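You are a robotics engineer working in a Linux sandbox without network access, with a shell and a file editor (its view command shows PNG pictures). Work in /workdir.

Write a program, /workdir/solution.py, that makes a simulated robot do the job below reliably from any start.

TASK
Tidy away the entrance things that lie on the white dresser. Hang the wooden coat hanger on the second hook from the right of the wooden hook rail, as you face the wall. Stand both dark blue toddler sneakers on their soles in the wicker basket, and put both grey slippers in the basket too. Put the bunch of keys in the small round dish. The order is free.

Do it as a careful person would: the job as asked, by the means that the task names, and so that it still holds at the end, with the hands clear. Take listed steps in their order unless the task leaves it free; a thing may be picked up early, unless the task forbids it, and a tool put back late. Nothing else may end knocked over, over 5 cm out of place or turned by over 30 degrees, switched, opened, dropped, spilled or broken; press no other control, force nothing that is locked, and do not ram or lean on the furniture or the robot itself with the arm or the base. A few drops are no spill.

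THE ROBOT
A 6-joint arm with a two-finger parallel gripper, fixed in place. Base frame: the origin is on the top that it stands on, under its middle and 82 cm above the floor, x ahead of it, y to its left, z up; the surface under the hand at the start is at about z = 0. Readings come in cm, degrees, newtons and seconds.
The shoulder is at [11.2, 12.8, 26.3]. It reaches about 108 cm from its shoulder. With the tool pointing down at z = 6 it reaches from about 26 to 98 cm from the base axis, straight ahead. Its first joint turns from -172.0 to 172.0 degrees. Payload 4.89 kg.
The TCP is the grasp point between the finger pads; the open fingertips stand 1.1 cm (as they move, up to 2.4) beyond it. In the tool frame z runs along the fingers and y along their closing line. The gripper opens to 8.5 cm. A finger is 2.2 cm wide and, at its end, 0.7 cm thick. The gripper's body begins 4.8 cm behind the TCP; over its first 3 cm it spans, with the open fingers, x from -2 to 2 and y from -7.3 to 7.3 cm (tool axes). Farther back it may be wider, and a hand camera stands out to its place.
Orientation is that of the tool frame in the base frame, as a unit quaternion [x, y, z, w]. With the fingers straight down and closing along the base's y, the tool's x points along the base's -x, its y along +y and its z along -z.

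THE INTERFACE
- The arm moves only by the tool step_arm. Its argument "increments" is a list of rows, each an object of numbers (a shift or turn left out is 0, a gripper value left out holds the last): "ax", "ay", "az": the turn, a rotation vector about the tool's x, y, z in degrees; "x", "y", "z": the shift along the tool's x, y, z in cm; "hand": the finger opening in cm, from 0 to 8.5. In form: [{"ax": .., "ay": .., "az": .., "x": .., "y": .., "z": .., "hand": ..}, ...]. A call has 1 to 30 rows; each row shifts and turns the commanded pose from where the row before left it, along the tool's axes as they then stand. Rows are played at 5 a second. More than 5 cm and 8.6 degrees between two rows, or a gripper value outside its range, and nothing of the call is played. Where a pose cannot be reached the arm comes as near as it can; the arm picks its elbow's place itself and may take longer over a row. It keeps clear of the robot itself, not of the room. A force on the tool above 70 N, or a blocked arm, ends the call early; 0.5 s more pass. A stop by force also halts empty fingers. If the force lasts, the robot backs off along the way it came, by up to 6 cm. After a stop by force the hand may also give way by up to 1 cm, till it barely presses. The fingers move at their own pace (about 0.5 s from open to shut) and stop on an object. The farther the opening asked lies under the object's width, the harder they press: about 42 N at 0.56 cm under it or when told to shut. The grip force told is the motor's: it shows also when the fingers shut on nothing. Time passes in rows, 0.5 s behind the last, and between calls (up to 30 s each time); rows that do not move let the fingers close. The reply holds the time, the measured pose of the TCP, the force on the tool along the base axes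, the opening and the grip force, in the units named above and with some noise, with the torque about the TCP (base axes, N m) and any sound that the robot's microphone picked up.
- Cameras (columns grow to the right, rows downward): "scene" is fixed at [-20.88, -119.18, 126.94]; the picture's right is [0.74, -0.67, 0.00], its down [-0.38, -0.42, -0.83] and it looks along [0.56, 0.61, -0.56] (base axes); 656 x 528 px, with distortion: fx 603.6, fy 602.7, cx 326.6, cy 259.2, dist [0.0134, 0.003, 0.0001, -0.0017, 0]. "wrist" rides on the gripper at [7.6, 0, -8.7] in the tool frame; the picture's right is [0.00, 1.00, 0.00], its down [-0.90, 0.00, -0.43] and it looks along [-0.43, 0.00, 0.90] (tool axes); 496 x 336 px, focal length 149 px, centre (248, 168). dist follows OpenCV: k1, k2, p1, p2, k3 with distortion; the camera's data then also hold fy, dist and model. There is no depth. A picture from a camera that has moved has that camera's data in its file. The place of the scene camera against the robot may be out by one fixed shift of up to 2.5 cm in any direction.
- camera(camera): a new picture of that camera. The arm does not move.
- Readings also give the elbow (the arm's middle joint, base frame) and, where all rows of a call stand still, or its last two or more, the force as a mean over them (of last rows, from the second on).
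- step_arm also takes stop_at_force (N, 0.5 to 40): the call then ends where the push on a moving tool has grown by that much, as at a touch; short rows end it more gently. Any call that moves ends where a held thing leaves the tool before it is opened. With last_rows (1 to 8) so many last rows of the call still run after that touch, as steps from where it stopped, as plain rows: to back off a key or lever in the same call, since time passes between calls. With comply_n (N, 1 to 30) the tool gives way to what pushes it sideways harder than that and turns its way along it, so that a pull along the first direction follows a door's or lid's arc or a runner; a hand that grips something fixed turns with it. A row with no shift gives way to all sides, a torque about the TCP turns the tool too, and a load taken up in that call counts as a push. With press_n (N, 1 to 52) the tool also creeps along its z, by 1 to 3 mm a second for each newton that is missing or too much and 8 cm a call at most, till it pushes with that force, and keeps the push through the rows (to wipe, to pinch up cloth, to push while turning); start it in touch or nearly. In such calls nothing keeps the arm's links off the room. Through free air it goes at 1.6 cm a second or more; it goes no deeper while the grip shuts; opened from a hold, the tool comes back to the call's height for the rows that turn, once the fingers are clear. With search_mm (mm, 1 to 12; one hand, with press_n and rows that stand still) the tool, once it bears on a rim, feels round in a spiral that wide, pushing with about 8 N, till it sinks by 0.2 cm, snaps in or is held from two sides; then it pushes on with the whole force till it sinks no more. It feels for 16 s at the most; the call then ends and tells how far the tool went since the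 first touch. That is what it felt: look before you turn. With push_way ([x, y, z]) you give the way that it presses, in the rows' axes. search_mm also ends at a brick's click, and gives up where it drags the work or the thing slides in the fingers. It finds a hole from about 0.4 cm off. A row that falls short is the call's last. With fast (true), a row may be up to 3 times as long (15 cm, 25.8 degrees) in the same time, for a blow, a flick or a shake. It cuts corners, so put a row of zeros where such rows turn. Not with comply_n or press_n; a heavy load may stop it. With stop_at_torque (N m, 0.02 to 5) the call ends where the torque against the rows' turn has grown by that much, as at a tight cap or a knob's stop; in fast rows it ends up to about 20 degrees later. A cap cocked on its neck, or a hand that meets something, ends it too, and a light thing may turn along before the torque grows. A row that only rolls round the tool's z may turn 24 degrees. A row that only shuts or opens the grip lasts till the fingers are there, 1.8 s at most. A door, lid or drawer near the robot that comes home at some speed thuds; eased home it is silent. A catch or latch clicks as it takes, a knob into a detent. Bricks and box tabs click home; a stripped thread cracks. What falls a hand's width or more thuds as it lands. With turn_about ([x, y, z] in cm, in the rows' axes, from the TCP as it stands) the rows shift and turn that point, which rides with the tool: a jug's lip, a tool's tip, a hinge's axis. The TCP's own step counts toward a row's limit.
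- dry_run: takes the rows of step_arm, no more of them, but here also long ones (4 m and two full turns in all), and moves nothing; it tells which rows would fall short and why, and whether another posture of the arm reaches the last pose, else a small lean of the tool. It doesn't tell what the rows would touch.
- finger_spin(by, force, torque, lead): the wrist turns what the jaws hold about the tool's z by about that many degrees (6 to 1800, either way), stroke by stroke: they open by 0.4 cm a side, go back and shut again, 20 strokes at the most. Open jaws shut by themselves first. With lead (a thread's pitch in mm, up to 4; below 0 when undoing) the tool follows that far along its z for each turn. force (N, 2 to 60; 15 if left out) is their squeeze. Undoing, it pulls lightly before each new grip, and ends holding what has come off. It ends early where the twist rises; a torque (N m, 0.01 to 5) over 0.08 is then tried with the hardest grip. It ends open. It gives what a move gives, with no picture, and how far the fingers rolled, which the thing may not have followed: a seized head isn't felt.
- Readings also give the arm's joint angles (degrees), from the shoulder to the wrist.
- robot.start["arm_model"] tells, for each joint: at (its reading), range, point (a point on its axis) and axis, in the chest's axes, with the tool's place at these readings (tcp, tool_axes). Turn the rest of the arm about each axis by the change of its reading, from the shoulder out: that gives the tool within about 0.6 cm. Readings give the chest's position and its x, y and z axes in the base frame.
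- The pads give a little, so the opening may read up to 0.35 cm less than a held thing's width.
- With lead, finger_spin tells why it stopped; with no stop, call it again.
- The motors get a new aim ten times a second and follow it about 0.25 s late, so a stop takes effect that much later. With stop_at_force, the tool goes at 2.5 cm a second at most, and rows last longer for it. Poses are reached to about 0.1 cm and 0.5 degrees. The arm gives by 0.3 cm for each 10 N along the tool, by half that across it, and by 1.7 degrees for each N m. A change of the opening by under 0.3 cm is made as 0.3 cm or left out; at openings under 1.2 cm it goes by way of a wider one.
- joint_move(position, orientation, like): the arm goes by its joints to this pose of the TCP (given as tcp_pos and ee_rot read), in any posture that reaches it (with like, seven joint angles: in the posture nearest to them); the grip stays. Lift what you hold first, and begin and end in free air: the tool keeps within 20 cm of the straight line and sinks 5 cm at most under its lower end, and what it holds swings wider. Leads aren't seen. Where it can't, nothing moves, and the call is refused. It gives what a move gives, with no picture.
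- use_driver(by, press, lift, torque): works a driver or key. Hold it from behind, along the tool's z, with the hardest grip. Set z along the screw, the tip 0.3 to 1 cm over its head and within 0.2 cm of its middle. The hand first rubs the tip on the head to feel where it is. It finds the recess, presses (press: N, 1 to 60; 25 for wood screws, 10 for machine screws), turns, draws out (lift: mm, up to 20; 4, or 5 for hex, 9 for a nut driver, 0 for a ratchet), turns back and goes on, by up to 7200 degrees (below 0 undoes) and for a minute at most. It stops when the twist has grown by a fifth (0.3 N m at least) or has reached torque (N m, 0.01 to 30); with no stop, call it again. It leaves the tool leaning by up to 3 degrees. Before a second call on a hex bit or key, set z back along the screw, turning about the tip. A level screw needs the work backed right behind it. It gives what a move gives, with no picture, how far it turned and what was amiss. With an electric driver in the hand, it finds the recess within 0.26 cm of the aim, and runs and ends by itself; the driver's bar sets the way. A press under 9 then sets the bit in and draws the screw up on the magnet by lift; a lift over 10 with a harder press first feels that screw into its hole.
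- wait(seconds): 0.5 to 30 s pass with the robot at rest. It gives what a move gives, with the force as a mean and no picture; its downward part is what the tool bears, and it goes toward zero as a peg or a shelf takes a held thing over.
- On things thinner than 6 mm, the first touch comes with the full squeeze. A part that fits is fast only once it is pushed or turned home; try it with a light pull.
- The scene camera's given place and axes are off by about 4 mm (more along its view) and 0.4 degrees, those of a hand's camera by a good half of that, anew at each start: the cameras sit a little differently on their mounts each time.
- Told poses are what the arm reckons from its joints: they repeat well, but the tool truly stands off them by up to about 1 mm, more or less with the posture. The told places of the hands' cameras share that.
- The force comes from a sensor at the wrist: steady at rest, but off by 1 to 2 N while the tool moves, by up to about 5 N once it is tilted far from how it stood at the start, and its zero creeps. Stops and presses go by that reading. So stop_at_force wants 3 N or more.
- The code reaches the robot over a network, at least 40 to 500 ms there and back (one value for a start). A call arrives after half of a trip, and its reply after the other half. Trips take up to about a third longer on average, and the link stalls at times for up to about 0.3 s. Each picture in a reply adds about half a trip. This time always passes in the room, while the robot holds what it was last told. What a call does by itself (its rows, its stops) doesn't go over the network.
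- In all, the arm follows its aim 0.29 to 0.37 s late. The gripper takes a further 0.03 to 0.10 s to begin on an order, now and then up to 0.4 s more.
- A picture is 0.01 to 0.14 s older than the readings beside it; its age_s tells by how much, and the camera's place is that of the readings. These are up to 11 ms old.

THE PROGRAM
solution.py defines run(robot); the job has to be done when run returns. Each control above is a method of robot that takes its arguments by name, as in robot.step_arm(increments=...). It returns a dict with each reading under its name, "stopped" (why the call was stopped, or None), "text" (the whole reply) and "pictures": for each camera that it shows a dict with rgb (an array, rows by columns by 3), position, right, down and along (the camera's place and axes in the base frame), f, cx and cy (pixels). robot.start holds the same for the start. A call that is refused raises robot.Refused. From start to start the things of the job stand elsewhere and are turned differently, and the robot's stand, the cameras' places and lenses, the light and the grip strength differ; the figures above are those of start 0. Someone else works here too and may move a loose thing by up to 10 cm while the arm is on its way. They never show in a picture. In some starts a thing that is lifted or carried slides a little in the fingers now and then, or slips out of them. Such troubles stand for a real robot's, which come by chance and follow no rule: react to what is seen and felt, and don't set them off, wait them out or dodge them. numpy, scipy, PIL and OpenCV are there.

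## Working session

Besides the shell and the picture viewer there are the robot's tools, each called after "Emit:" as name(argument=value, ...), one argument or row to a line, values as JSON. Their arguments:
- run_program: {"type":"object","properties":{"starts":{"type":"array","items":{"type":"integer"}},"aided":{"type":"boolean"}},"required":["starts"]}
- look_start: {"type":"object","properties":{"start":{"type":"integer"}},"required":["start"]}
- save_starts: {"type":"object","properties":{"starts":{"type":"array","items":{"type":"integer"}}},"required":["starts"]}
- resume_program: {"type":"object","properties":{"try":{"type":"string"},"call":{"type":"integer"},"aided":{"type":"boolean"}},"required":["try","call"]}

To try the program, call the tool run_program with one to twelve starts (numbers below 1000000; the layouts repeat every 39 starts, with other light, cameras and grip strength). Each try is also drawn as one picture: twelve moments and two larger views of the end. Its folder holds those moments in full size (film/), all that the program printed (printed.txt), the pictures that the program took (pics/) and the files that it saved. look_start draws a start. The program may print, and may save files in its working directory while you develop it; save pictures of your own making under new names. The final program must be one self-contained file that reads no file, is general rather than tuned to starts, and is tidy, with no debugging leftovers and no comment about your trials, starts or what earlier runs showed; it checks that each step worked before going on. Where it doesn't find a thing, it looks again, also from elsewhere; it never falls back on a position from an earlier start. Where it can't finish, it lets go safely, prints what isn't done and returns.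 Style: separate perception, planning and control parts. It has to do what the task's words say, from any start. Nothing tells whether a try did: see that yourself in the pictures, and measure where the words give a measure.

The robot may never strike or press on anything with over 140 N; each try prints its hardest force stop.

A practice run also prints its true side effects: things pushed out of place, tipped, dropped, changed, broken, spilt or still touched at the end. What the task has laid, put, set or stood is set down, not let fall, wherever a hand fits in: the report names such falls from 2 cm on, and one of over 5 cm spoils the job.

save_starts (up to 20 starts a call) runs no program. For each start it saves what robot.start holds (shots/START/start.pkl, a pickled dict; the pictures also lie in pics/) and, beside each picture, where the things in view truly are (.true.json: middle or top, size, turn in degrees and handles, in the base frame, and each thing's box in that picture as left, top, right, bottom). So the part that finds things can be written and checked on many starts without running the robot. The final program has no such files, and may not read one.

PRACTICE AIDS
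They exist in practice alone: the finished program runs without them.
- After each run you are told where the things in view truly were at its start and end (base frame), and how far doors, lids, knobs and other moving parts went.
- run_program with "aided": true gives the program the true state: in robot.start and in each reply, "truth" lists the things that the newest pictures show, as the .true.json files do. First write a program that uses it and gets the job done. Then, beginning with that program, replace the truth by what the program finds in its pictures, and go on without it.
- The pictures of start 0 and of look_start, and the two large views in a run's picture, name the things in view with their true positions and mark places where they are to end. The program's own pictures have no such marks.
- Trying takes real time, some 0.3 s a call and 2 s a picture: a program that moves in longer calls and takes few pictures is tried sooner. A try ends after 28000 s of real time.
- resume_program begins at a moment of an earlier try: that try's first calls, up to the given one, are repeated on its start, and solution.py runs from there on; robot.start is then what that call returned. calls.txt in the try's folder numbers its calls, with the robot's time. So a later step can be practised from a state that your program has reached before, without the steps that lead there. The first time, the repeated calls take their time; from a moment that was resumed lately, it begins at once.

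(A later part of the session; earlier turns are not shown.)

Emit:
run_program(
  starts=[2,7,32,227,30,41],
  aided=true,
)

```text
start 2: the program ran to its end; ended at 451 s after 193 calls; force stops 0; side effects: none; picture: runs/041_start2/film.png
truly, at the start (base frame, cm): wooden hanger middle [21.9, -50.6, 0.7], turned 180.0 degrees; fourth hook rail hook top [51.0, -59.4, 66.8], turned 180.0 degrees; right toddler sneaker middle [88.1, -5.3, 3.6], turned -29.0 degrees; basket top [58.0, -45.0, 0.8], turned 180.0 degrees; left toddler sneaker middle [70.9, -3.4, 3.6], turned 33.0 degrees; left kids slipper middle [52.5, -5.8, 2.3], turned 82.0 degrees; right kids slipper middle [31.0, -16.4, 2.2], turned -169.0 degrees; bunch of keys middle [24.9, -27.1, 0.3], turned 44.0 degrees; key dish top [37.5, -4.3, 0.8], turned -171.0 degrees; key cabinet door middle [4.9, -56.7, 56.0], turned to 0.0 degrees (shut 0.0, open 105.0)
truly, at the end (base frame, cm): wooden hanger middle [50.9, -60.5, 55.3], turned 172.0 degrees; fourth hook rail hook top [51.0, -59.4, 66.8], turned 180.0 degrees; right toddler sneaker middle [54.6, -45.4, 4.4], turned -90.0 degrees; basket top [58.0, -45.0, 0.8], turned 180.0 degrees; left toddler sneaker middle [62.0, -44.9, 4.4], turned 88.0 degrees; left kids slipper middle [69.8, -45.0, 3.1], turned 91.0 degrees; right kids slipper middle [47.1, -44.6, 3.0], turned -88.0 degrees; bunch of keys middle [37.4, -4.1, 1.4], turned 86.0 degrees; key dish top [37.6, -4.1, 0.8], turned -171.0 degrees; hat basket middle [58.0, -45.0, 6.5], turned 180.0 degrees; folding umbrella middle [88.2, -29.5, 2.6], turned -90.0 degrees; wallet middle [82.0, -57.5, 0.9], turned -170.0 degrees
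truly, parts that move: key cabinet door turns from 0 (shut) to 105 (open) degrees: 0 at the start, 0 to 0 on the way, 0 at the end; key cabinet lock turns from 0 (shut) to 90 (open) degrees: 0 at the start, 0 to 0 on the way, 0 at the end; top right hall dresser drawer slides from 0 (shut) to 633 (open) mm: 0 at the start, 0 to 0 on the way, 0 at the end; middle right hall dresser drawer slides from 0 (shut) to 633 (open) mm: 0 at the start, 0 to 0 on the way, 0 at the end
Trouble: the keys slipped out of the fingers.
Everything is tidied away.

start 7: the program ran to its end; ended at 422 s after 198 calls; force stops 0; side effects: none; picture: runs/041_start7/film.png
truly, at the start (base frame, cm): wooden hanger middle [98.1, 50.6, 0.7], turned 0.0 degrees; fourth hook rail hook top [69.0, 59.4, 66.8], turned 0.0 degrees; right toddler sneaker middle [28.7, 3.5, 3.6], turned -49.0 degrees; basket top [62.0, 45.0, 0.8], turned 0.0 degrees; left toddler sneaker middle [59.4, -1.8, 3.6], turned -11.0 degrees; left kids slipper middle [49.1, 24.5, 2.3], turned -19.0 degrees; right kids slipper middle [65.9, 9.1, 2.2], turned -10.0 degrees; bunch of keys middle [94.7, 27.6, 0.3], turned -62.0 degrees; key dish top [103.4, -3.6, 0.8], turned 9.0 degrees
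truly, at the end (base frame, cm): wooden hanger middle [69.0, 60.4, 55.3], turned 6.0 degrees; fourth hook rail hook top [69.0, 59.4, 66.8], turned 0.0 degrees; right toddler sneaker middle [58.1, 45.3, 4.4], turned -96.0 degrees; basket top [61.7, 44.9, 0.8], turned 0.0 degrees; left toddler sneaker middle [65.6, 44.8, 4.4], turned 91.0 degrees; left kids slipper middle [50.1, 45.4, 3.1], turned -94.0 degrees; right kids slipper middle [73.1, 45.1, 3.0], turned -90.0 degrees; bunch of keys middle [103.4, -3.6, 1.4], turned -79.0 degrees; key dish top [103.4, -3.6, 0.8], turned 9.0 degrees; hat basket middle [61.7, 44.9, 6.5], turned 0.0 degrees; folding umbrella middle [31.8, 29.5, 2.6], turned 90.0 degrees; wallet middle [38.0, 57.5, 0.9], turned 10.0 degrees
truly, parts that move: key cabinet door turns from 0 (shut) to 105 (open) degrees: 0 at the start, 0 to 0 on the way, 0 at the end; top right hall dresser drawer slides from 0 (shut) to 633 (open) mm: 0 at the start, 0 to 0 on the way, 0 at the end; top left hall dresser drawer slides from 0 (shut) to 633 (open) mm: 0 at the start, 0 to 0 on the way, 0 at the end; middle right hall dresser drawer slides from 0 (shut) to 633 (open) mm: 0 at the start, 0 to 0 on the way, 0 at the end
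Trouble: the hanger slipped out of the fingers.
Everything is tidied away.

start 32: the program ran to its end; ended at 320 s after 158 calls; force stops 0; side effects: none; picture: runs/041_start32/film.png
truly, at the start (base frame, cm): wooden hanger middle [91.0, -19.4, 0.7], turned -45.0 degrees; fourth hook rail hook top [76.6, 7.4, 66.8], turned -45.0 degrees; right toddler sneaker middle [35.9, 1.7, 3.6], turned 130.0 degrees; basket top [61.5, 2.1, 0.8], turned -45.0 degrees; left toddler sneaker middle [25.1, -20.2, 3.6], turned -77.0 degrees; left kids slipper middle [37.4, -35.3, 2.3], turned 111.0 degrees; right kids slipper middle [55.1, -24.7, 2.2], turned 12.0 degrees; bunch of keys middle [60.8, -56.0, 0.3], turned 30.0 degrees; key dish top [76.5, -67.6, 0.8], turned 21.0 degrees
truly, at the end (base frame, cm): wooden hanger middle [77.4, 8.0, 55.2], turned -40.0 degrees; fourth hook rail hook top [76.6, 7.4, 66.8], turned -45.0 degrees; right toddler sneaker middle [57.9, 4.3, 4.4], turned 42.0 degrees; basket top [61.5, 2.1, 0.8], turned -45.0 degrees; left toddler sneaker middle [63.7, 0.3, 4.4], turned -139.0 degrees; left kids slipper middle [69.8, -6.3, 3.1], turned 41.0 degrees; right kids slipper middle [52.8, 10.4, 3.0], turned 54.0 degrees; bunch of keys middle [77.0, -68.0, 1.4], turned -131.0 degrees; key dish top [76.5, -67.6, 0.8], turned 21.0 degrees; hat basket middle [61.5, 2.1, 6.5], turned -45.0 degrees; folding umbrella middle [29.2, 12.5, 2.6], turned 45.0 degrees; wallet middle [53.4, 28.0, 0.9], turned -35.0 degrees
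truly, parts that move: key cabinet door turns from 0 (shut) to 105 (open) degrees: 0 at the start, 0 to 0 on the way, 0 at the end; top right hall dresser drawer slides from 0 (shut) to 633 (open) mm: 0 at the start, 0 to 0 on the way, 0 at the end; middle right hall dresser drawer slides from 0 (shut) to 633 (open) mm: 0 at the start, 0 to 0 on the way, 0 at the end
Trouble: the hanger slipped out of the fingers.
Everything is tidied away.

start 227: the program ran to its end; ended at 314 s after 116 calls; force stops 1, the hardest at 70 N; side effects: toddler navy right was dropped, not set down; right toddler sneaker was let fall 13 cm into its place; picture: runs/041_start227/film.png
truly, at the start (base frame, cm): wooden hanger middle [91.0, -19.4, 0.7], turned -45.0 degrees; fourth hook rail hook top [76.6, 7.4, 66.8], turned -45.0 degrees; right toddler sneaker middle [35.9, 1.7, 3.6], turned 130.0 degrees; basket top [61.5, 2.1, 0.8], turned -45.0 degrees; left toddler sneaker middle [25.1, -20.2, 3.6], turned -77.0 degrees; left kids slipper middle [37.4, -35.3, 2.3], turned 111.0 degrees; right kids slipper middle [55.1, -24.7, 2.2], turned 12.0 degrees; bunch of keys middle [60.8, -56.0, 0.3], turned 30.0 degrees; key dish top [76.5, -67.6, 0.8], turned 21.0 degrees
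truly, at the end (base frame, cm): wooden hanger middle [91.0, -19.4, 0.7], turned -45.0 degrees; fourth hook rail hook top [76.6, 7.4, 66.8], turned -45.0 degrees; right toddler sneaker middle [35.3, -2.4, 3.6], turned 132.0 degrees; left toddler sneaker middle [25.2, -20.1, 3.6], turned -92.0 degrees; left kids slipper middle [68.7, -6.2, 3.1], turned 42.0 degrees; right kids slipper middle [53.0, 9.5, 3.0], turned 51.0 degrees; bunch of keys middle [60.8, -56.0, 0.3], turned 30.0 degrees; key dish top [76.5, -67.6, 0.8], turned 21.0 degrees; folding umbrella middle [29.2, 12.5, 2.6], turned 45.0 degrees; mitten middle [20.9, 18.5, 0.9], its own corners (two of the hem, then the upper outer ends) [[18.5, 8.3, 1.0], [10.9, 22.6, 1.0], [27.9, 29.6, 0.9], [33.3, 24.3, 1.0]], the middle of its top edge [28.6, 28.9, 1.5], 100% lying open; hat basket middle [61.5, 2.1, 6.5], turned -45.0 degrees
truly, parts that move: key cabinet door turns from 0 (shut) to 105 (open) degrees: 0 at the start, 0 to 0 on the way, 0 at the end; top right hall dresser drawer slides from 0 (shut) to 633 (open) mm: 0 at the start, 0 to 0 on the way, 0 at the end
Trouble: the arm bumped into something.
Trouble: the arm bumped into something.
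Trouble: the arm bumped into something.
Trouble: the arm bumped into something.
Not done: hanger, sneaker, sneaker, keys.

start 30: the program ran to its end; ended at 364 s after 163 calls; force stops 0; side effects: none; picture: runs/041_start30/film.png
truly, at the start (base frame, cm): wooden hanger middle [93.1, 50.6, 0.7], turned 0.0 degrees; fourth hook rail hook top [64.0, 59.4, 66.8], turned 0.0 degrees; right toddler sneaker middle [38.2, 9.1, 3.6], turned 48.0 degrees; basket top [57.0, 45.0, 0.8], turned 0.0 degrees; left toddler sneaker middle [47.6, 25.7, 3.6], turned 176.0 degrees; left kids slipper middle [61.7, 13.2, 2.3], turned -174.0 degrees; right kids slipper middle [77.2, 17.6, 2.2], turned -75.0 degrees; bunch of keys middle [91.6, 18.2, 0.3], turned -76.0 degrees; key dish top [110.1, 10.1, 0.8], turned 168.0 degrees
truly, at the end (base frame, cm): wooden hanger middle [64.1, 60.3, 55.3], turned -8.0 degrees; fourth hook rail hook top [64.0, 59.4, 66.8], turned 0.0 degrees; right toddler sneaker middle [52.6, 44.5, 4.4], turned 91.0 degrees; basket top [57.0, 45.0, 0.8], turned 0.0 degrees; left toddler sneaker middle [59.8, 44.5, 4.4], turned -90.0 degrees; left kids slipper middle [67.7, 44.3, 3.1], turned -90.0 degrees; right kids slipper middle [45.4, 44.3, 3.0], turned -87.0 degrees; bunch of keys middle [111.0, 10.2, 1.4], turned -73.0 degrees; key dish top [110.1, 10.0, 0.8], turned 167.0 degrees; hat basket middle [57.0, 45.0, 6.5], turned 0.0 degrees; folding umbrella middle [26.8, 29.5, 2.6], turned 90.0 degrees; wallet middle [33.0, 57.5, 0.9], turned 10.0 degrees
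truly, parts that move: key cabinet door turns from 0 (shut) to 105 (open) degrees: 0 at the start, 0 to 0 on the way, 0 at the end; top right hall dresser drawer slides from 0 (shut) to 633 (open) mm: 0 at the start, 0 to 0 on the way, 0 at the end
Everything is tidied away.

start 41: the program ran to its end; ended at 365 s after 169 calls; force stops 0; side effects: none; picture: runs/041_start41/film.png
truly, at the start (base frame, cm): wooden hanger middle [21.9, -50.6, 0.7], turned 180.0 degrees; fourth hook rail hook top [51.0, -59.4, 66.8], turned 180.0 degrees; right toddler sneaker middle [88.1, -5.3, 3.6], turned -29.0 degrees; basket top [58.0, -45.0, 0.8], turned 180.0 degrees; left toddler sneaker middle [70.9, -3.4, 3.6], turned 33.0 degrees; left kids slipper middle [52.5, -5.8, 2.3], turned 82.0 degrees; right kids slipper middle [31.0, -16.4, 2.2], turned -169.0 degrees; bunch of keys middle [24.9, -27.1, 0.3], turned 44.0 degrees; key dish top [37.5, -4.3, 0.8], turned -171.0 degrees; key cabinet door middle [4.9, -56.7, 56.0], turned to 0.0 degrees (shut 0.0, open 105.0)
truly, at the end (base frame, cm): wooden hanger middle [50.9, -60.4, 55.3], turned 167.0 degrees; fourth hook rail hook top [51.0, -59.4, 66.8], turned 180.0 degrees; right toddler sneaker middle [54.4, -44.2, 4.4], turned -88.0 degrees; basket top [58.0, -45.0, 0.8], turned 180.0 degrees; left toddler sneaker middle [61.9, -44.4, 4.4], turned 87.0 degrees; left kids slipper middle [47.0, -46.2, 3.1], turned 94.0 degrees; right kids slipper middle [69.9, -44.0, 3.0], turned -84.0 degrees; bunch of keys middle [37.2, -4.0, 1.5], turned 90.0 degrees; key dish top [37.5, -4.3, 0.8], turned -171.0 degrees; hat basket middle [58.0, -45.0, 6.5], turned 180.0 degrees; folding umbrella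 middle [88.2, -29.5, 2.6], turned -90.0 degrees; wallet middle [82.0, -57.5, 0.9], turned -170.0 degrees
truly, parts that move: key cabinet door turns from 0 (shut) to 105 (open) degrees: 0 at the start, 0 to 0 on the way, 0 at the end; key cabinet lock turns from 0 (shut) to 90 (open) degrees: 0 at the start, 0 to 0 on the way, 0 at the end; top right hall dresser drawer slides from 0 (shut) to 633 (open) mm: 0 at the start, 0 to 0 on the way, 0 at the end; middle right hall dresser drawer slides from 0 (shut) to 633 (open) mm: 0 at the start, 0 to 0 on the way, 0 at the end
Everything is tidied away.
```

```bash
cd /workdir; ls; ls runs | tail -20; ls runs/041_start227; cat runs/041_start227/log.txt | cut -c1-220 | head -150
```

```text
dev
out
pics
runs
shots
solution.py
start0
038_start29
038_start33
038_start36
038_start6
039_start224
039_start227
040_start17
040_start2
040_start20
040_start224
040_start25
040_start30
040_start32
040_start7
041_start2
041_start227
041_start30
041_start32
041_start41
041_start7
calls.txt
clutter20.npy
film
film.png
log.txt
off.txt
pics
printed.txt
shots.pkl
solution.py
[4] search basket 0.70 seen 0.9 at [61.7  2.   0. ] yaw 135 tilt 0 | err [ 0.2 -0.1 -0. ] 180 ttilt None; 0.33@-65,-55 (0.4s) find_basket<tidy
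[6] find_rail rail 0.58 seen 1.0 at [70.7 21.4  0. ] yaw -45 tilt 0 | err [ 0.1  0.2 -0. ] 0 ttilt None (0.4s) find_wall<tidy
[8] measure_wall rail 1.00 seen 1.0 at [70.7 21.3  0. ] yaw -45 tilt 0 | err [ 0.2  0.2 -0. ] 0 ttilt None (2.1s) measure_hook<find_wall<tidy
[20] refine basket 0.63 seen 0.7 at [61.   2.2  0. ] yaw -45 tilt 0 | err [-0.5  0.1 -0. ] -0 ttilt None (0.1s) follow_basket<take_stock<survey<tidy
[20] search hanger 0.50 seen 1.0 at [ 91.1 -19.6   0. ] yaw -45 tilt 0 | err [ 0.1 -0.2 -0. ] 0 ttilt 0 (1.8s) best_sighting<take_stock<survey<tidy
[20] search sneaker 0.53 seen 1.0 at [36.1  1.8  0. ] yaw 132 tilt 0 | err [ 0.2  0.1 -0. ] 2 ttilt 0; 0.51@25,-20 (0.8s) best_sighting<take_stock<survey<tidy
[20] search sneaker 0.53 seen 1.0 at [36.1  1.8  0. ] yaw 132 tilt 0 | err [ 0.2  0.1 -0. ] 2 ttilt 0; 0.51@25,-20 (0.9s) best_sighting<take_stock<survey<tidy
[20] search slipper 0.63 seen 1.0 at [ 37.2 -35.3   0. ] yaw 109 tilt 0 | err [-0.2 -0.  -0.1] -2 ttilt 0; 0.58@55,-25; 0.37@14,6 (1.1s) best_sighting<take_stock<survey<tidy
[20] search slipper 0.63 seen 1.0 at [ 37.2 -35.3   0. ] yaw 109 tilt 0 | err [-0.2 -0.  -0.1] -2 ttilt 0; 0.58@55,-25; 0.37@14,6 (1.0s) best_sighting<take_stock<survey<tidy
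[20] search dish 0.47 seen 1.0 at [ 76.3 -67.4   0. ] yaw -51 tilt 0 | err [-0.2  0.2 -0. ] 0 ttilt None; 0.35@78,-30; 0.33@100,-20; 0.32@28,1 (0.6s) best_sighting<take_stock<survey<tidy
[20] search keys 0.43 seen 1.0 at [ 60.6 -56.    0. ] yaw 31 tilt 0 | err [-0.2  0.   0. ] 1 ttilt 0; 0.26@83,-27; 0.25@35,6 (2.1s) best_sighting<take_stock<survey<tidy
[20] find_clutter 217 (0.0s) take_stock<survey<tidy
[20] plan_shoe_grasp [ 37.7 -36.7   3.6] q [-65  29 127 156  90   5] tilt 0 open 7.2 slide None (0.0s) reach_for<pick<stow_shoe<work_on
[22] refine slipper 0.65 seen 1.0 at [ 37.1 -35.3   0. ] yaw 111 tilt 0 | err [-0.3 -0.  -0.1] 0 ttilt 0 (0.0s) best_sighting<follow<reach_for<pick
[22] search slipper 0.65 seen 1.0 at [ 37.1 -35.3   0. ] yaw 111 tilt 0 | err [-0.3 -0.  -0.1] 0 ttilt 0; 0.45@47,-27 (0.2s) best_sighting<follow<reach_for<pick
[24] refine slipper 0.63 seen 1.0 at [ 37.1 -35.2   0. ] yaw 111 tilt 0 | err [-0.3  0.1 -0.1] 0 ttilt 0 (0.0s) confirm<reach_for<pick<stow_shoe
[26] refine slipper 0.51 seen 1.0 at [ 37.2 -35.1   0. ] yaw 110 tilt 0 | err [-0.2  0.2 -0.1] -1 ttilt 0 (0.0s) confirm<pick<stow_shoe<work_on
[29] see_held_shoe slipper 0.56 seen 0.9 at [ 36.9 -35.   15.7] yaw 110 tilt 2 | err [-0.3  0.2  0.1] -1 ttilt 1 (0.6s) see_load<pick<stow_shoe<work_on
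[29] plan_shoe_drop [67.1 -6.4  5.1] q [-16  37 113 165  97 117] tilt 16 open  slide  (0.1s) plan_shoe_in_basket<plan<stow_shoe<work_on
[31] see_held_shoe slipper 0.54 seen 0.9 at [68.9 -5.9 16.6] yaw 46 tilt 17 | err [0.1 0.3 0. ] -0 ttilt 17 (0.5s) see_load<stow_shoe<work_on<tidy
[31] refine basket 0.55 seen 0.4 at [61.   2.2  0. ] yaw -45 tilt 0 | err [-0.5  0.1 -0. ] -0 ttilt None (0.0s) confirm_basket<stow_shoe<work_on<tidy
[31] plan_shoe_drop [67.  -6.3  5. ] q [-15  37 113 165  98 117] tilt 16 open  slide  (0.0s) plan_shoe_in_basket<plan<stow_shoe<work_on
[34] STOP stopped in row 13: the force on the tool changed by as much as was asked; the commanded po straight<move<set_down<stow_shoe [67.  -6.3  4.8] [-0.8 -2.  -0.2] [-16  38   0 114 165  98 118]
[37] refine slipper 0.60 seen 1.0 at [68.5 -6.8  0.2] yaw 41 tilt 7 | err [-0.3 -0.3 -0.7] -1 ttilt 0 (0.1s) best<came_along<shake_off<set_down
[37] refine slipper 0.59 seen 1.0 at [68.8 -6.4  0.8] yaw 43 tilt 9 | err [-0.2  0.  -0.1] 1 ttilt 0 (0.1s) best<came_along<shake_off<set_down
[37] refine slipper 0.34 seen 1.0 at [69.3 -4.7  3.2] yaw 47 tilt 9 | err [0.3 1.6 2.2] 5 ttilt 0 (0.1s) best<came_along<shake_off<set_down
[37] refine slipper 0.36 seen 1.0 at [69.1 -4.5  3.2] yaw 47 tilt 8 | err [0.1 1.5 2.3] 5 ttilt 0 (0.1s) best<came_along<shake_off<set_down
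[40] refine basket 0.59 seen 0.8 at [61.4  2.   0. ] yaw -43 tilt 0 | err [-0.1 -0.1 -0. ] 2 ttilt None (0.0s) follow_basket<look_into_basket<check_shoe<inspect
[40] refine slipper 0.56 seen 1.0 at [68.8 -6.6  1.3] yaw 45 tilt 17 | err [-0.4  0.   0.3] 3 ttilt 0 (0.0s) best_sighting<follow<check_shoe<inspect
[40] search slipper 0.53 seen 1.0 at [68.8 -6.4  0. ] yaw 39 tilt 0 | err [ 0.1 -0.2 -0.9] -3 ttilt 0 (0.5s) best_sighting<follow<check_shoe<inspect
[40] search slipper 0.54 seen 1.0 at [68.6 -6.2  0.8] yaw 40 tilt 0 | err [-0.1  0.  -0.1] -2 ttilt 0 (0.5s) best_sighting<follow<check_shoe<inspect
[40] refine slipper 0.58 seen 1.0 at [68.8 -6.8  1.2] yaw 44 tilt 17 | err [-0.4 -0.1  0.2] 2 ttilt 0 (0.0s) follow<check_shoe<inspect<work_on
[40] plan_shoe_grasp [ 53.5 -24.9   3.6] q [-42  33 118 151  90 125] tilt 0 open 7.2 slide None (0.0s) reach_for<pick<stow_shoe<work_on
[42] refine slipper 0.62 seen 1.0 at [ 55.1 -24.8   0. ] yaw 11 tilt 0 | err [-0.  -0.1 -0. ] -1 ttilt 0 (0.0s) best_sighting<follow<reach_for<pick
[42] search slipper 0.62 seen 1.0 at [ 55.1 -24.8   0. ] yaw 11 tilt 0 | err [-0.  -0.1 -0. ] -1 ttilt 0; 0.25@67,-12 (0.3s) best_sighting<follow<reach_for<pick
[44] refine slipper 0.59 seen 1.0 at [ 55.1 -24.8   0. ] yaw 11 tilt 0 | err [-0.  -0.1 -0. ] -1 ttilt 0 (0.1s) confirm<reach_for<pick<stow_shoe
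[46] refine slipper 0.48 seen 1.0 at [ 55.2 -24.6   0. ] yaw 14 tilt 0 | err [ 0.1  0.1 -0. ] 2 ttilt 0 (0.1s) confirm<pick<stow_shoe<work_on
[49] see_held_shoe slipper 0.54 seen 0.9 at [ 55.3 -24.8  15.4] yaw 13 tilt 1 | err [ 0.2 -0.1 -0.1] -1 ttilt 1 (0.6s) see_load<pick<stow_shoe<work_on
[49] plan_shoe_drop [52.8  7.8  5.3] q [-12  27 121 135  81 123] tilt 16 open  slide  (0.2s) plan_shoe_in_basket<plan<stow_shoe<work_on
[51] see_held_shoe slipper 0.50 seen 0.9 at [53.1  9.8 16.7] yaw 47 tilt 17 | err [ 0.1  0.  -0.1] -0 ttilt 16 (0.7s) see_load<stow_shoe<work_on<tidy
[51] refine basket 0.55 seen 0.5 at [61.3  1.9  0. ] yaw -44 tilt 0 | err [-0.2 -0.2 -0. ] 1 ttilt None (0.0s) confirm_basket<stow_shoe<work_on<tidy
[51] plan_shoe_drop [52.9  7.7  5.2] q [-12  27 121 135  81 123] tilt 16 open  slide  (0.1s) plan_shoe_in_basket<plan<stow_shoe<work_on
[54] STOP stopped in row 13: the force on the tool changed by as much as was asked; the commanded po straight<move<set_down<stow_shoe [52.9  7.7  4.8] [-0.8 -1.  -0.7] [-12  28   0 121 135  81 123]
[57] refine slipper 0.51 seen 1.0 at [52.6  9.3  0.4] yaw 52 tilt 4 | err [-0.2 -0.1 -0.4] 1 ttilt 0 (0.1s) best<came_along<shake_off<set_down
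[57] refine slipper 0.46 seen 1.0 at [52.3  9.5  0.8] yaw 46 tilt 20 | err [-0.3 -0.7 -0.1] -5 ttilt 0 (0.1s) best<came_along<shake_off<set_down
[57] refine slipper 0.38 seen 1.0 at [53.6  9.5  2.4] yaw 42 tilt 17 | err [ 0.4 -0.7  1.5] -9 ttilt 0 (0.1s) best<came_along<shake_off<set_down
[57] refine slipper 0.31 seen 1.0 at [54.2  9.6  3.3] yaw 42 tilt 18 | err [ 0.9 -0.5  2.4] -9 ttilt 0 (0.1s) best<came_along<shake_off<set_down
[60] refine basket 0.58 seen 0.8 at [61.2  2.3  0. ] yaw -45 tilt 0 | err [-0.3  0.2 -0. ] -0 ttilt None (0.0s) follow_basket<look_into_basket<check_shoe<inspect
[60] refine slipper 0.60 seen 1.0 at [52.4  9.4  1.2] yaw 48 tilt 17 | err [-0.2 -0.6  0.3] -3 ttilt 0 (0.0s) best_sighting<follow<check_shoe<inspect
[60] search slipper 0.65 seen 1.0 at [52.7  9.6  0. ] yaw 52 tilt 0 | err [-0.3  0.1 -0.8] 1 ttilt 0 (0.5s) best_sighting<follow<check_shoe<inspect
[60] search slipper 0.62 seen 1.0 at [52.8  9.3  0.8] yaw 53 tilt 0 | err [-0.2 -0.2 -0. ] 2 ttilt 0; 0.52@69,-6 (0.6s) best_sighting<follow<check_shoe<inspect
[60] refine slipper 0.66 seen 1.0 at [52.6  9.4  0.7] yaw 52 tilt 6 | err [-0.1 -0.1 -0.1] 1 ttilt 0 (0.1s) follow<check_shoe<inspect<work_on
[60] plan_shoe_grasp [36.3 -0.1  4.1] q [-42  15 156 160  73   2] tilt 20 open 7.8 slide None (0.3s) reach_for<pick<stow_shoe<work_on
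[62] refine sneaker 0.57 seen 1.0 at [36.   1.7  0. ] yaw 131 tilt 0 | err [ 0.1  0.  -0. ] 1 ttilt 0 (0.0s) best_sighting<follow<reach_for<pick
[62] search sneaker 0.57 seen 1.0 at [36.   1.7  0. ] yaw 131 tilt 0 | err [ 0.1  0.  -0. ] 1 ttilt 0; 0.35@25,-17 (0.2s) best_sighting<follow<reach_for<pick
[64] refine sneaker 0.59 seen 1.0 at [35.9  1.8  0. ] yaw 131 tilt 0 | err [0.  0.1 0. ] 1 ttilt 0 (0.0s) confirm<reach_for<pick<stow_shoe
[66] refine sneaker 0.51 seen 1.0 at [35.9  1.8  0. ] yaw 132 tilt 0 | err [ 0.   0.1 -0. ] 2 ttilt 0 (0.0s) confirm<pick<stow_shoe<work_on
[67] STOP stopped in row 1: the force on the tool passed its limit at 70 N (the readings are from af fingers<pick<stow_shoe<work_on [36.  -0.   4.4] [ 0.2 -1.7  3.6] [-43  13   0 157 160  73   4]
[67] PRINT Trouble: the arm bumped into something.
[72] refine basket 0.61 seen 0.8 at [61.5  1.9  0. ] yaw -45 tilt 0 | err [-0.  -0.2 -0. ] 0 ttilt None (0.0s) follow_basket<look_into_basket<check_shoe<inspect
[72] refine slipper 0.56 seen 1.0 at [68.7 -6.7  1.3] yaw 44 tilt 17 | err [-0.5 -0.1  0.3] 2 ttilt 0 (0.0s) best_sighting<follow<check_shoe<inspect
[72] search slipper 0.53 seen 1.0 at [68.7 -6.5  0. ] yaw 39 tilt 0 | err [-0.  -0.3 -0.9] -3 ttilt 0; 0.39@70,-18 (0.6s) best_sighting<follow<check_shoe<inspect
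[72] search slipper 0.61 seen 1.0 at [52.9  9.4  0.8] yaw 54 tilt 0 | err [-0.1 -0.1 -0. ] 3 ttilt 0; 0.53@69,-6 (0.6s) best_sighting<follow<check_shoe<inspect
[72] refine slipper 0.57 seen 1.0 at [68.6 -7.   1.3] yaw 43 tilt 18 | err [-0.6 -0.2  0.3] 1 ttilt 0 (0.0s) follow<check_shoe<inspect<work_on
[72] refine slipper 0.61 seen 1.0 at [52.9  9.4  0.8] yaw 53 tilt 0 | err [-0.1 -0.1 -0. ] 2 ttilt 0 (0.0s) best_sighting<follow<check_shoe<inspect
[72] search slipper 0.62 seen 1.0 at [52.7  9.5  0. ] yaw 53 tilt 0 | err [-0.3 -0.  -0.8] 2 ttilt 0 (0.5s) best_sighting<follow<check_shoe<inspect
[72] search slipper 0.61 seen 1.0 at [52.9  9.4  0.8] yaw 54 tilt 0 | err [-0.1 -0.1 -0. ] 3 ttilt 0; 0.53@69,-6 (0.6s) best_sighting<follow<check_shoe<inspect
[72] refine slipper 0.65 seen 1.0 at [52.7  9.4  0.7] yaw 52 tilt 5 | err [-0.1 -0.2 -0.1] 1 ttilt 0 (0.1s) follow<check_shoe<inspect<work_on
[74] refine sneaker 0.55 seen 1.0 at [35.7 -0.5  0. ] yaw 133 tilt 0 | err [-0.3  0.3 -0. ] 2 ttilt 0 (0.0s) best_sighting<follow<find<check_shoe
[74] search sneaker 0.55 seen 1.0 at [35.7 -0.5  0. ] yaw 133 tilt 0 | err [-0.3  0.3 -0. ] 2 ttilt 0; 0.54@25,-20 (0.2s) best_sighting<follow<find<check_shoe
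[74] plan_shoe_grasp [35.9 -2.4  4. ] q [-31  16 156 173  90  16] tilt 0 open 7.8 slide None (0.0s) reach_for<pick<stow_shoe<work_on
[76] refine sneaker 0.55 seen 1.0 at [36.1 -0.8  0. ] yaw 133 tilt 0 | err [ 0.1  0.  -0. ] 2 ttilt 0 (0.0s) best_sighting<follow<reach_for<pick
[76] search sneaker 0.55 seen 1.0 at [36.1 -0.7  0. ] yaw 133 tilt 0 | err [ 0.1  0.1 -0. ] 2 ttilt 0; 0.28@24,-16 (0.2s) best_sighting<follow<reach_for<pick
[78] refine sneaker 0.54 seen 1.0 at [36.  -0.8  0. ] yaw 133 tilt 0 | err [ 0.  0. -0.] 2 ttilt 0 (0.0s) confirm<reach_for<pick<stow_shoe
[80] refine sneaker 0.49 seen 1.0 at [35.9 -0.9  0. ] yaw 133 tilt 0 | err [-0.1 -0.1 -0. ] 2 ttilt 0 (0.0s) confirm<pick<stow_shoe<work_on
[81] STOP stopped in row 1: the force on the tool changed by as much as was asked; the commanded pos fingers<pick<stow_shoe<work_on [36.3 -2.5  4.1] [-0.6 -1.  -0.1] [-31  16   0 156 172  90  16]
[81] PRINT Trouble: the arm bumped into something.
[85] heard: thud along<travel<look<look_into_basket
[86] refine basket 0.57 seen 0.8 at [61.5  1.9  0. ] yaw -44 tilt 0 | err [ 0.  -0.2 -0. ] 1 ttilt None (0.0s) follow_basket<look_into_basket<check_shoe<inspect
[86] refine slipper 0.56 seen 1.0 at [68.7 -6.7  1.3] yaw 44 tilt 17 | err [-0.4 -0.1  0.3] 2 ttilt 0 (0.0s) best_sighting<follow<check_shoe<inspect
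[86] search slipper 0.52 seen 1.0 at [68.8 -6.4  0. ] yaw 39 tilt 0 | err [ 0.1 -0.2 -0.9] -3 ttilt 0 (0.5s) best_sighting<follow<check_shoe<inspect
[86] search slipper 0.59 seen 1.0 at [52.8  9.2  0.8] yaw 53 tilt 0 | err [-0.2 -0.3 -0. ] 2 ttilt 0; 0.52@69,-6 (0.6s) best_sighting<follow<check_shoe<inspect
[86] refine slipper 0.57 seen 1.0 at [68.7 -6.6  1.2] yaw 44 tilt 15 | err [-0.4 -0.1  0.3] 2 ttilt 0 (0.0s) follow<check_shoe<inspect<work_on
[86] refine slipper 0.59 seen 1.0 at [52.8  9.3  0.8] yaw 53 tilt 0 | err [-0.2 -0.2 -0. ] 2 ttilt 0 (0.0s) best_sighting<follow<check_shoe<inspect
[86] search slipper 0.63 seen 1.0 at [52.7  9.6  0. ] yaw 52 tilt 0 | err [-0.3  0.1 -0.8] 1 ttilt 0 (0.5s) best_sighting<follow<check_shoe<inspect
[86] search slipper 0.59 seen 1.0 at [52.8  9.2  0.8] yaw 53 tilt 0 | err [-0.2 -0.3 -0. ] 2 ttilt 0; 0.52@69,-6 (0.6s) best_sighting<follow<check_shoe<inspect
[86] refine slipper 0.64 seen 1.0 at [52.7  9.4  0.8] yaw 52 tilt 6 | err [-0.1 -0.2 -0. ] 1 ttilt 0 (0.1s) follow<check_shoe<inspect<work_on
[88] refine sneaker 0.51 seen 1.0 at [35.1 -1.9  0. ] yaw 130 tilt 0 | err [-0.2  0.3 -0. ] 3 ttilt 0 (0.0s) best_sighting<follow<find<check_shoe
[88] search sneaker 0.52 seen 0.9 at [ 25.1 -20.2   0. ] yaw -83 tilt 0 | err [-0. -0. -0.] -6 ttilt 0; 0.51@35,-2 (0.2s) best_sighting<follow<find<check_shoe
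[88] plan_shoe_grasp [36.1 -3.   4. ] q [-32  16 156 173  90  18] tilt 0 open 7.2 slide None (0.0s) reach_for<pick<stow_shoe<work_on
[90] refine sneaker 0.53 seen 1.0 at [35.3 -2.1  0. ] yaw 128 tilt 0 | err [ 0.   0.1 -0. ] 1 ttilt 0 (0.0s) best_sighting<follow<reach_for<pick
[90] search sneaker 0.53 seen 1.0 at [35.4 -2.1  0. ] yaw 128 tilt 0 | err [ 0.1  0.1 -0. ] 1 ttilt 0; 0.37@26,-20 (0.2s) best_sighting<follow<reach_for<pick
[92] refine sneaker 0.53 seen 1.0 at [35.3 -2.2  0. ] yaw 128 tilt 0 | err [ 0. -0. -0.] 1 ttilt 0 (0.1s) confirm<reach_for<pick<stow_shoe
[94] refine sneaker 0.51 seen 1.0 at [35.4 -2.2  0. ] yaw 128 tilt 0 | err [ 0.1 -0.  -0. ] 1 ttilt 0 (0.0s) confirm<pick<stow_shoe<work_on
[95] STOP stopped in row 2: the force on the tool changed by as much as was asked; the commanded pos fingers<pick<stow_shoe<work_on [36.3 -3.4  4.1] [-1.5 -0.2  2.8] [-32  16   0 156 172  90  19]
[95] PRINT Trouble: the arm bumped into something.
[99] heard: thud along<travel<look<look_into_basket
[100] refine basket 0.57 seen 0.8 at [61.5  1.9  0. ] yaw -44 tilt 0 | err [ 0.  -0.2 -0. ] 1 ttilt None (0.0s) follow_basket<look_into_basket<check_shoe<inspect
[100] refine slipper 0.58 seen 1.0 at [68.6 -6.8  1.3] yaw 44 tilt 17 | err [-0.6 -0.2  0.3] 2 ttilt 0 (0.0s) best_sighting<follow<check_shoe<inspect
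[100] search slipper 0.53 seen 1.0 at [68.7 -6.4  0. ] yaw 39 tilt 0 | err [ 0.  -0.2 -0.9] -3 ttilt 0 (0.7s) best_sighting<follow<check_shoe<inspect
[100] search slipper 0.59 seen 1.0 at [53.   9.4  0.8] yaw 54 tilt 0 | err [-0.  -0.1 -0. ] 3 ttilt 0; 0.53@69,-6 (0.7s) best_sighting<follow<check_shoe<inspect
[100] refine slipper 0.58 seen 1.0 at [68.8 -6.7  1.2] yaw 43 tilt 15 | err [-0.3 -0.1  0.2] 1 ttilt 0 (0.1s) follow<check_shoe<inspect<work_on
[100] refine slipper 0.59 seen 1.0 at [52.9  9.4  0.8] yaw 53 tilt 0 | err [-0.1 -0.1 -0. ] 2 ttilt 0 (0.0s) best_sighting<follow<check_shoe<inspect
[100] search slipper 0.63 seen 1.0 at [52.7  9.5  0. ] yaw 52 tilt 0 | err [-0.3  0.  -0.8] 1 ttilt 0 (0.7s) best_sighting<follow<check_shoe<inspect
[100] search slipper 0.59 seen 1.0 at [53.   9.4  0.8] yaw 54 tilt 0 | err [-0.  -0.1 -0. ] 3 ttilt 0; 0.53@69,-6 (0.7s) best_sighting<follow<check_shoe<inspect
[100] refine slipper 0.65 seen 1.0 at [52.7  9.4  0.7] yaw 52 tilt 6 | err [-0.  -0.2 -0.1] 1 ttilt 0 (0.1s) follow<check_shoe<inspect<work_on
[102] refine sneaker 0.52 seen 1.0 at [35.1 -2.   0. ] yaw 135 tilt 0 | err [-0.2  0.4 -0. ] 3 ttilt 0 (0.0s) best_sighting<follow<find<check_shoe
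[102] search sneaker 0.52 seen 1.0 at [35.2 -2.1  0. ] yaw 136 tilt 0 | err [-0.1  0.3  0. ] 4 ttilt 0; 0.51@24,-27 (0.2s) best_sighting<follow<find<check_shoe
[102] plan_shoe_grasp [ 26.1 -18.5   4. ] q [ -58   17  153  163  105 -155] tilt 16 open 7.8 slide None (0.1s) reach_for<pick<stow_shoe<work_on
[105] refine sneaker 0.49 seen 1.0 at [ 25. -20.   0.] yaw -81 tilt 0 | err [-0.1  0.2 -0. ] -4 ttilt 0 (0.0s) best_sighting<follow<reach_for<pick
[105] search sneaker 0.49 seen 1.0 at [ 25. -20.   0.] yaw -81 tilt 0 | err [-0.1  0.2  0. ] -4 ttilt 0 (0.2s) best_sighting<follow<reach_for<pick
[107] refine sneaker 0.43 seen 1.0 at [ 25.  -19.9   0. ] yaw -81 tilt 0 | err [-0.1  0.3 -0. ] -4 ttilt 0 (0.0s) confirm<reach_for<pick<stow_shoe
[109] refine sneaker 0.43 seen 1.0 at [ 24.8 -20.    0. ] yaw -78 tilt 0 | err [-0.3  0.2 -0. ] -1 ttilt 0 (0.0s) confirm<pick<stow_shoe<work_on
[111] STOP stopped in row 1: the force on the tool changed by as much as was asked; the commanded pos straight<move<withdraw<lift [ 25.9 -18.2   4.2] [-0.9  0.9  2.5] [ -58   16    0  154  164  104 -157]
[111] PRINT Trouble: the arm bumped into something.
[113] STOP stopped in row 15: the force on the tool changed by as much as was asked; the commanded po straight<move<put_back<recover [ 25.9 -18.3   4.2] [-1.3 -0.2 -1.5] [ -58   16    0  154  164  105 -156]
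[116] PRINT Not done: hanger, sneaker, sneaker, keys.
```

```bash
cd /workdir/dev; wc -l src/*; cat build.sh; cat src/50*.py
```

```text
    18 src/00_head.py
   215 src/10_geometry.py
   207 src/20_things.py
   528 src/30_perception.py
   171 src/35_scene.py
   577 src/40_planning.py
   121 src/50_control.py
   559 src/60_job.py
  2396 total
#!/bin/sh
cd /workdir/dev
if [ "$1" = final ]; then cat src/*.py > ../solution.py
elif [ "$1" = debug ]; then cat src/*.py shim.py hooks.py > ../solution.py
else cat src/*.py $1 shim.py hooks.py > ../solution.py; fi
cat src/*.py > sol.py
python3 -c "import ast;ast.parse(open('/workdir/solution.py').read())"

# =============================================================================
# Control: moving the arm and the fingers
# =============================================================================

class Trouble(Exception):
    """A step could not be done as planned."""


class OutOfReach(Trouble):
    """The arm could not get to a pose."""


class Arm:
    """The robot's controls in terms of tool poses."""

    MAX_ROWS = 30
    GIVE = 0.03                              # cm by which the arm gives to each newton
    WARY_FORCE = 20                          # after a bump, it feels its way with this force

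    def __init__(self, robot):
        self.robot = robot
        self._read(robot.start)
        self.aim = self.pose                 # the commanded pose
        self.bumps = 0

    def _read(self, reply):
        self.pose = Pose(reply["tcp_pos"], Rotation.from_quat(reply["ee_rot"]).as_matrix())
        self.joints = np.delete(np.array(reply["joint angles"], float), 2)
        self.opening = float(reply["gripper_width"])
        self.squeeze = float(reply["gripper_force"])
        self.force = np.array(reply["contact_force"], float)
        self.stopped = reply["stopped"] or ""
        self.fell_short = "out of reach" in reply["text"]

    def _play(self, poses, opening=None, touch=None):
        """One call through the poses.  True if it ran to its end."""
        rows = []
        for before, after in zip([self.aim, *poses], poses):
            steps = [*before.local(after.p), *before.turn_to(after)]
            rows.append(dict(zip(("x", "y", "z", "ax", "ay", "az"), map(float, steps))))
            if opening is not None:
                rows[-1]["hand"] = float(np.clip(opening, 0, FULL_OPENING))
        options = {"stop_at_force": touch or self.WARY_FORCE} if touch or self.bumps else {}
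        try:
            self._read(self.robot.step_arm(increments=rows, **options))
        except self.robot.Refused as refusal:
            raise Trouble(f"a move was refused ({refusal})") from None
        distance, angle = self.pose.gap(poses[-1])
        arrived = not self.stopped and distance < 1.0 and angle < 3.0
        self.aim = poses[-1] if arrived and not self.fell_short else self.pose
        if distance > 0.25 + self.GIVE * np.linalg.norm(self.force):     # rows add up small errors
            self.aim = Pose(self.pose.p, self.aim.R)
        if "blocked" in self.stopped or ("limit" if touch else "force") in self.stopped:
            self.bumps += 1
            raise Trouble("the arm bumped into something")
        return arrived

    def _follow(self, path, step, opening=None, touch=None):
        """Follow closely spaced poses, starting and ending gently."""
        gaps = np.array([a.gap(b) for a, b in zip(path, path[1:])])
        marks = np.r_[0, np.cumsum((gaps / (step, min(8.0, 2.5 * step))).max(1) + 1e-9)]
        calls = int(np.ceil(marks[-1] / (self.MAX_ROWS - 3)))
        length = marks[-1] / calls
        count = int(np.ceil(length + 2)) if length > 1 else 1
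        pace = np.minimum(1, np.minimum(np.arange(1, count + 1), np.arange(count, 0, -1)) / 3)
        for call in range(calls):
            at = np.interp(length * (call + np.cumsum(pace) / pace.sum()), marks, range(len(path)))
            index = np.minimum(at.astype(int), len(path) - 2)
            poses = [path[i].toward(path[i + 1], a - i) for i, a in zip(index, at)]
            if not self._play(poses, opening, touch):
                return False
        return True

    def straight(self, goal, step=2.0, touch=None, opening=None):
        """Move in a straight line; with touch, stop at that force.  True on arrival."""
        if joints_along(self.aim.line_to(goal, 9), slack=3) is None:
            raise OutOfReach("a straight move leads out of reach")
        return self._follow([self.aim, goal], step, opening, touch)

    def through(self, poses, step=2.0):
        """Move through closely spaced poses.  True on arrival."""
        return self._follow([self.aim, *poses], step)

    def along(self, route, goal, step=4.0, opening=None):
        """Move through a route of joint angles to the goal.  True on arrival."""
        path = [self.aim]
        for a, b in zip(route, route[1:]):
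            path += map(tool_at, np.linspace(a, b, 2 + int(np.abs(b - a).max() / 2))[1:])
        path[-1] = goal
        return self._follow(path, step, opening)

    def fingers(self, opening):
        return self._play([self.aim] * 2, opening)

    def release(self, opening):
        """Open the fingers; if one is underneath, it stays where it is."""
        across = self.aim.R[:, 1] * np.sign(self.aim.R[2, 1])
        if across[2] > sin(40):
            self._play([self.aim.moved(across * (opening - self.opening) / 2)] * 2, opening)
        if not self.fingers(opening):
            self.fingers(opening)

    def pinch_flat(self, tool):
        """Shut on something thin, with the fingertips gliding over the dresser."""
        self.straight(tool.moved(-UP), step=0.5, touch=4)
        tips, opening = self.pose.back(-fingertip(self.opening)).moved(0.02 * UP), self.opening
        while opening > 4.5 and self.squeeze < 6:
            opening -= 0.45
            self._play([tips.back(fingertip(opening))] * 2, opening)
        self.fingers(self.opening - 0.6)

    def holds(self):
        return self.opening > 0.35 and self.squeeze > 4

    def rest(self, seconds):
        self._read(self.robot.wait(seconds=seconds))

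    def picture(self):
        return self.robot.camera(camera="wrist")["pictures"]["wrist"]
```

```bash
cd /workdir; sed -n 60,120p runs/041_start227/calls.txt | cut -c1-260; cat runs/041_start227/printed.txt | tail; ls runs/041_start227/pics | head -80
```

```text
60 129.3 s camera
61 135.1 s step_arm
62 135.2 s camera
63 137.6 s step_arm
64 137.8 s camera
65 141.8 s step_arm
66 142.0 s camera
67 143.2 s step_arm
68 146.9 s step_arm
69 150.1 s step_arm
70 151.8 s wait
71 162.6 s step_arm
72 162.7 s camera
73 176.9 s step_arm
74 177.1 s camera
75 181.6 s step_arm
76 181.8 s camera
77 185.3 s step_arm
78 185.5 s camera
79 189.5 s step_arm
80 189.6 s camera
81 191.6 s step_arm
82 195.1 s step_arm
83 198.3 s step_arm
84 200.0 s wait
85 210.5 s step_arm
86 210.7 s camera
87 226.2 s step_arm
88 226.4 s camera
89 231.6 s step_arm
90 231.7 s camera
91 235.4 s step_arm
92 235.6 s camera
93 239.6 s step_arm
94 239.7 s camera
95 242.1 s step_arm
96 245.7 s step_arm
97 248.9 s step_arm
98 250.6 s wait
99 261.1 s step_arm
100 261.2 s camera
101 277.9 s step_arm
102 278.0 s camera
103 282.9 s step_arm
104 287.3 s step_arm
105 287.5 s camera
106 291.0 s step_arm
107 291.2 s camera
108 295.1 s step_arm
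109 295.3 s camera
110 297.1 s step_arm
111 297.9 s step_arm
112 301.5 s step_arm
113 305.5 s step_arm
114 306.9 s step_arm
115 310.4 s step_arm
116 313.6 s step_arm
Trouble: the arm bumped into something.
Trouble: the arm bumped into something.
Trouble: the arm bumped into something.
Trouble: the arm bumped into something.
Not done: hanger, sneaker, sneaker, keys.
000_scene.json
000_scene.png
000_wrist.json
000_wrist.png
002_wrist.json
002_wrist.png
005_wrist.json
005_wrist.png
007_wrist.json
007_wrist.png
010_wrist.json
010_wrist.png
013_wrist.json
013_wrist.png
015_wrist.json
015_wrist.png
018_wrist.json
018_wrist.png
020_wrist.json
020_wrist.png
023_wrist.json
023_wrist.png
025_wrist.json
025_wrist.png
028_wrist.json
028_wrist.png
030_wrist.json
030_wrist.png
033_wrist.json
033_wrist.png
036_wrist.json
036_wrist.png
039_wrist.json
039_wrist.png
047_wrist.json
047_wrist.png
050_wrist.json
050_wrist.png
053_wrist.json
053_wrist.png
056_wrist.json
056_wrist.png
058_wrist.json
058_wrist.png
062_wrist.json
062_wrist.png
065_wrist.json
065_wrist.png
073_wrist.json
073_wrist.png
076_wrist.json
076_wrist.png
079_wrist.json
079_wrist.png
081_wrist.json
081_wrist.png
083_wrist.json
083_wrist.png
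092_wrist.json
092_wrist.png
095_wrist.json
095_wrist.png
097_wrist.json
097_wrist.png
099_wrist.json
099_wrist.png
102_wrist.json
102_wrist.png
109_wrist.json
109_wrist.png
113_wrist.json
113_wrist.png
115_wrist.json
115_wrist.png
117_wrist.json
117_wrist.png
120_wrist.json
120_wrist.png
127_wrist.json
127_wrist.png
```

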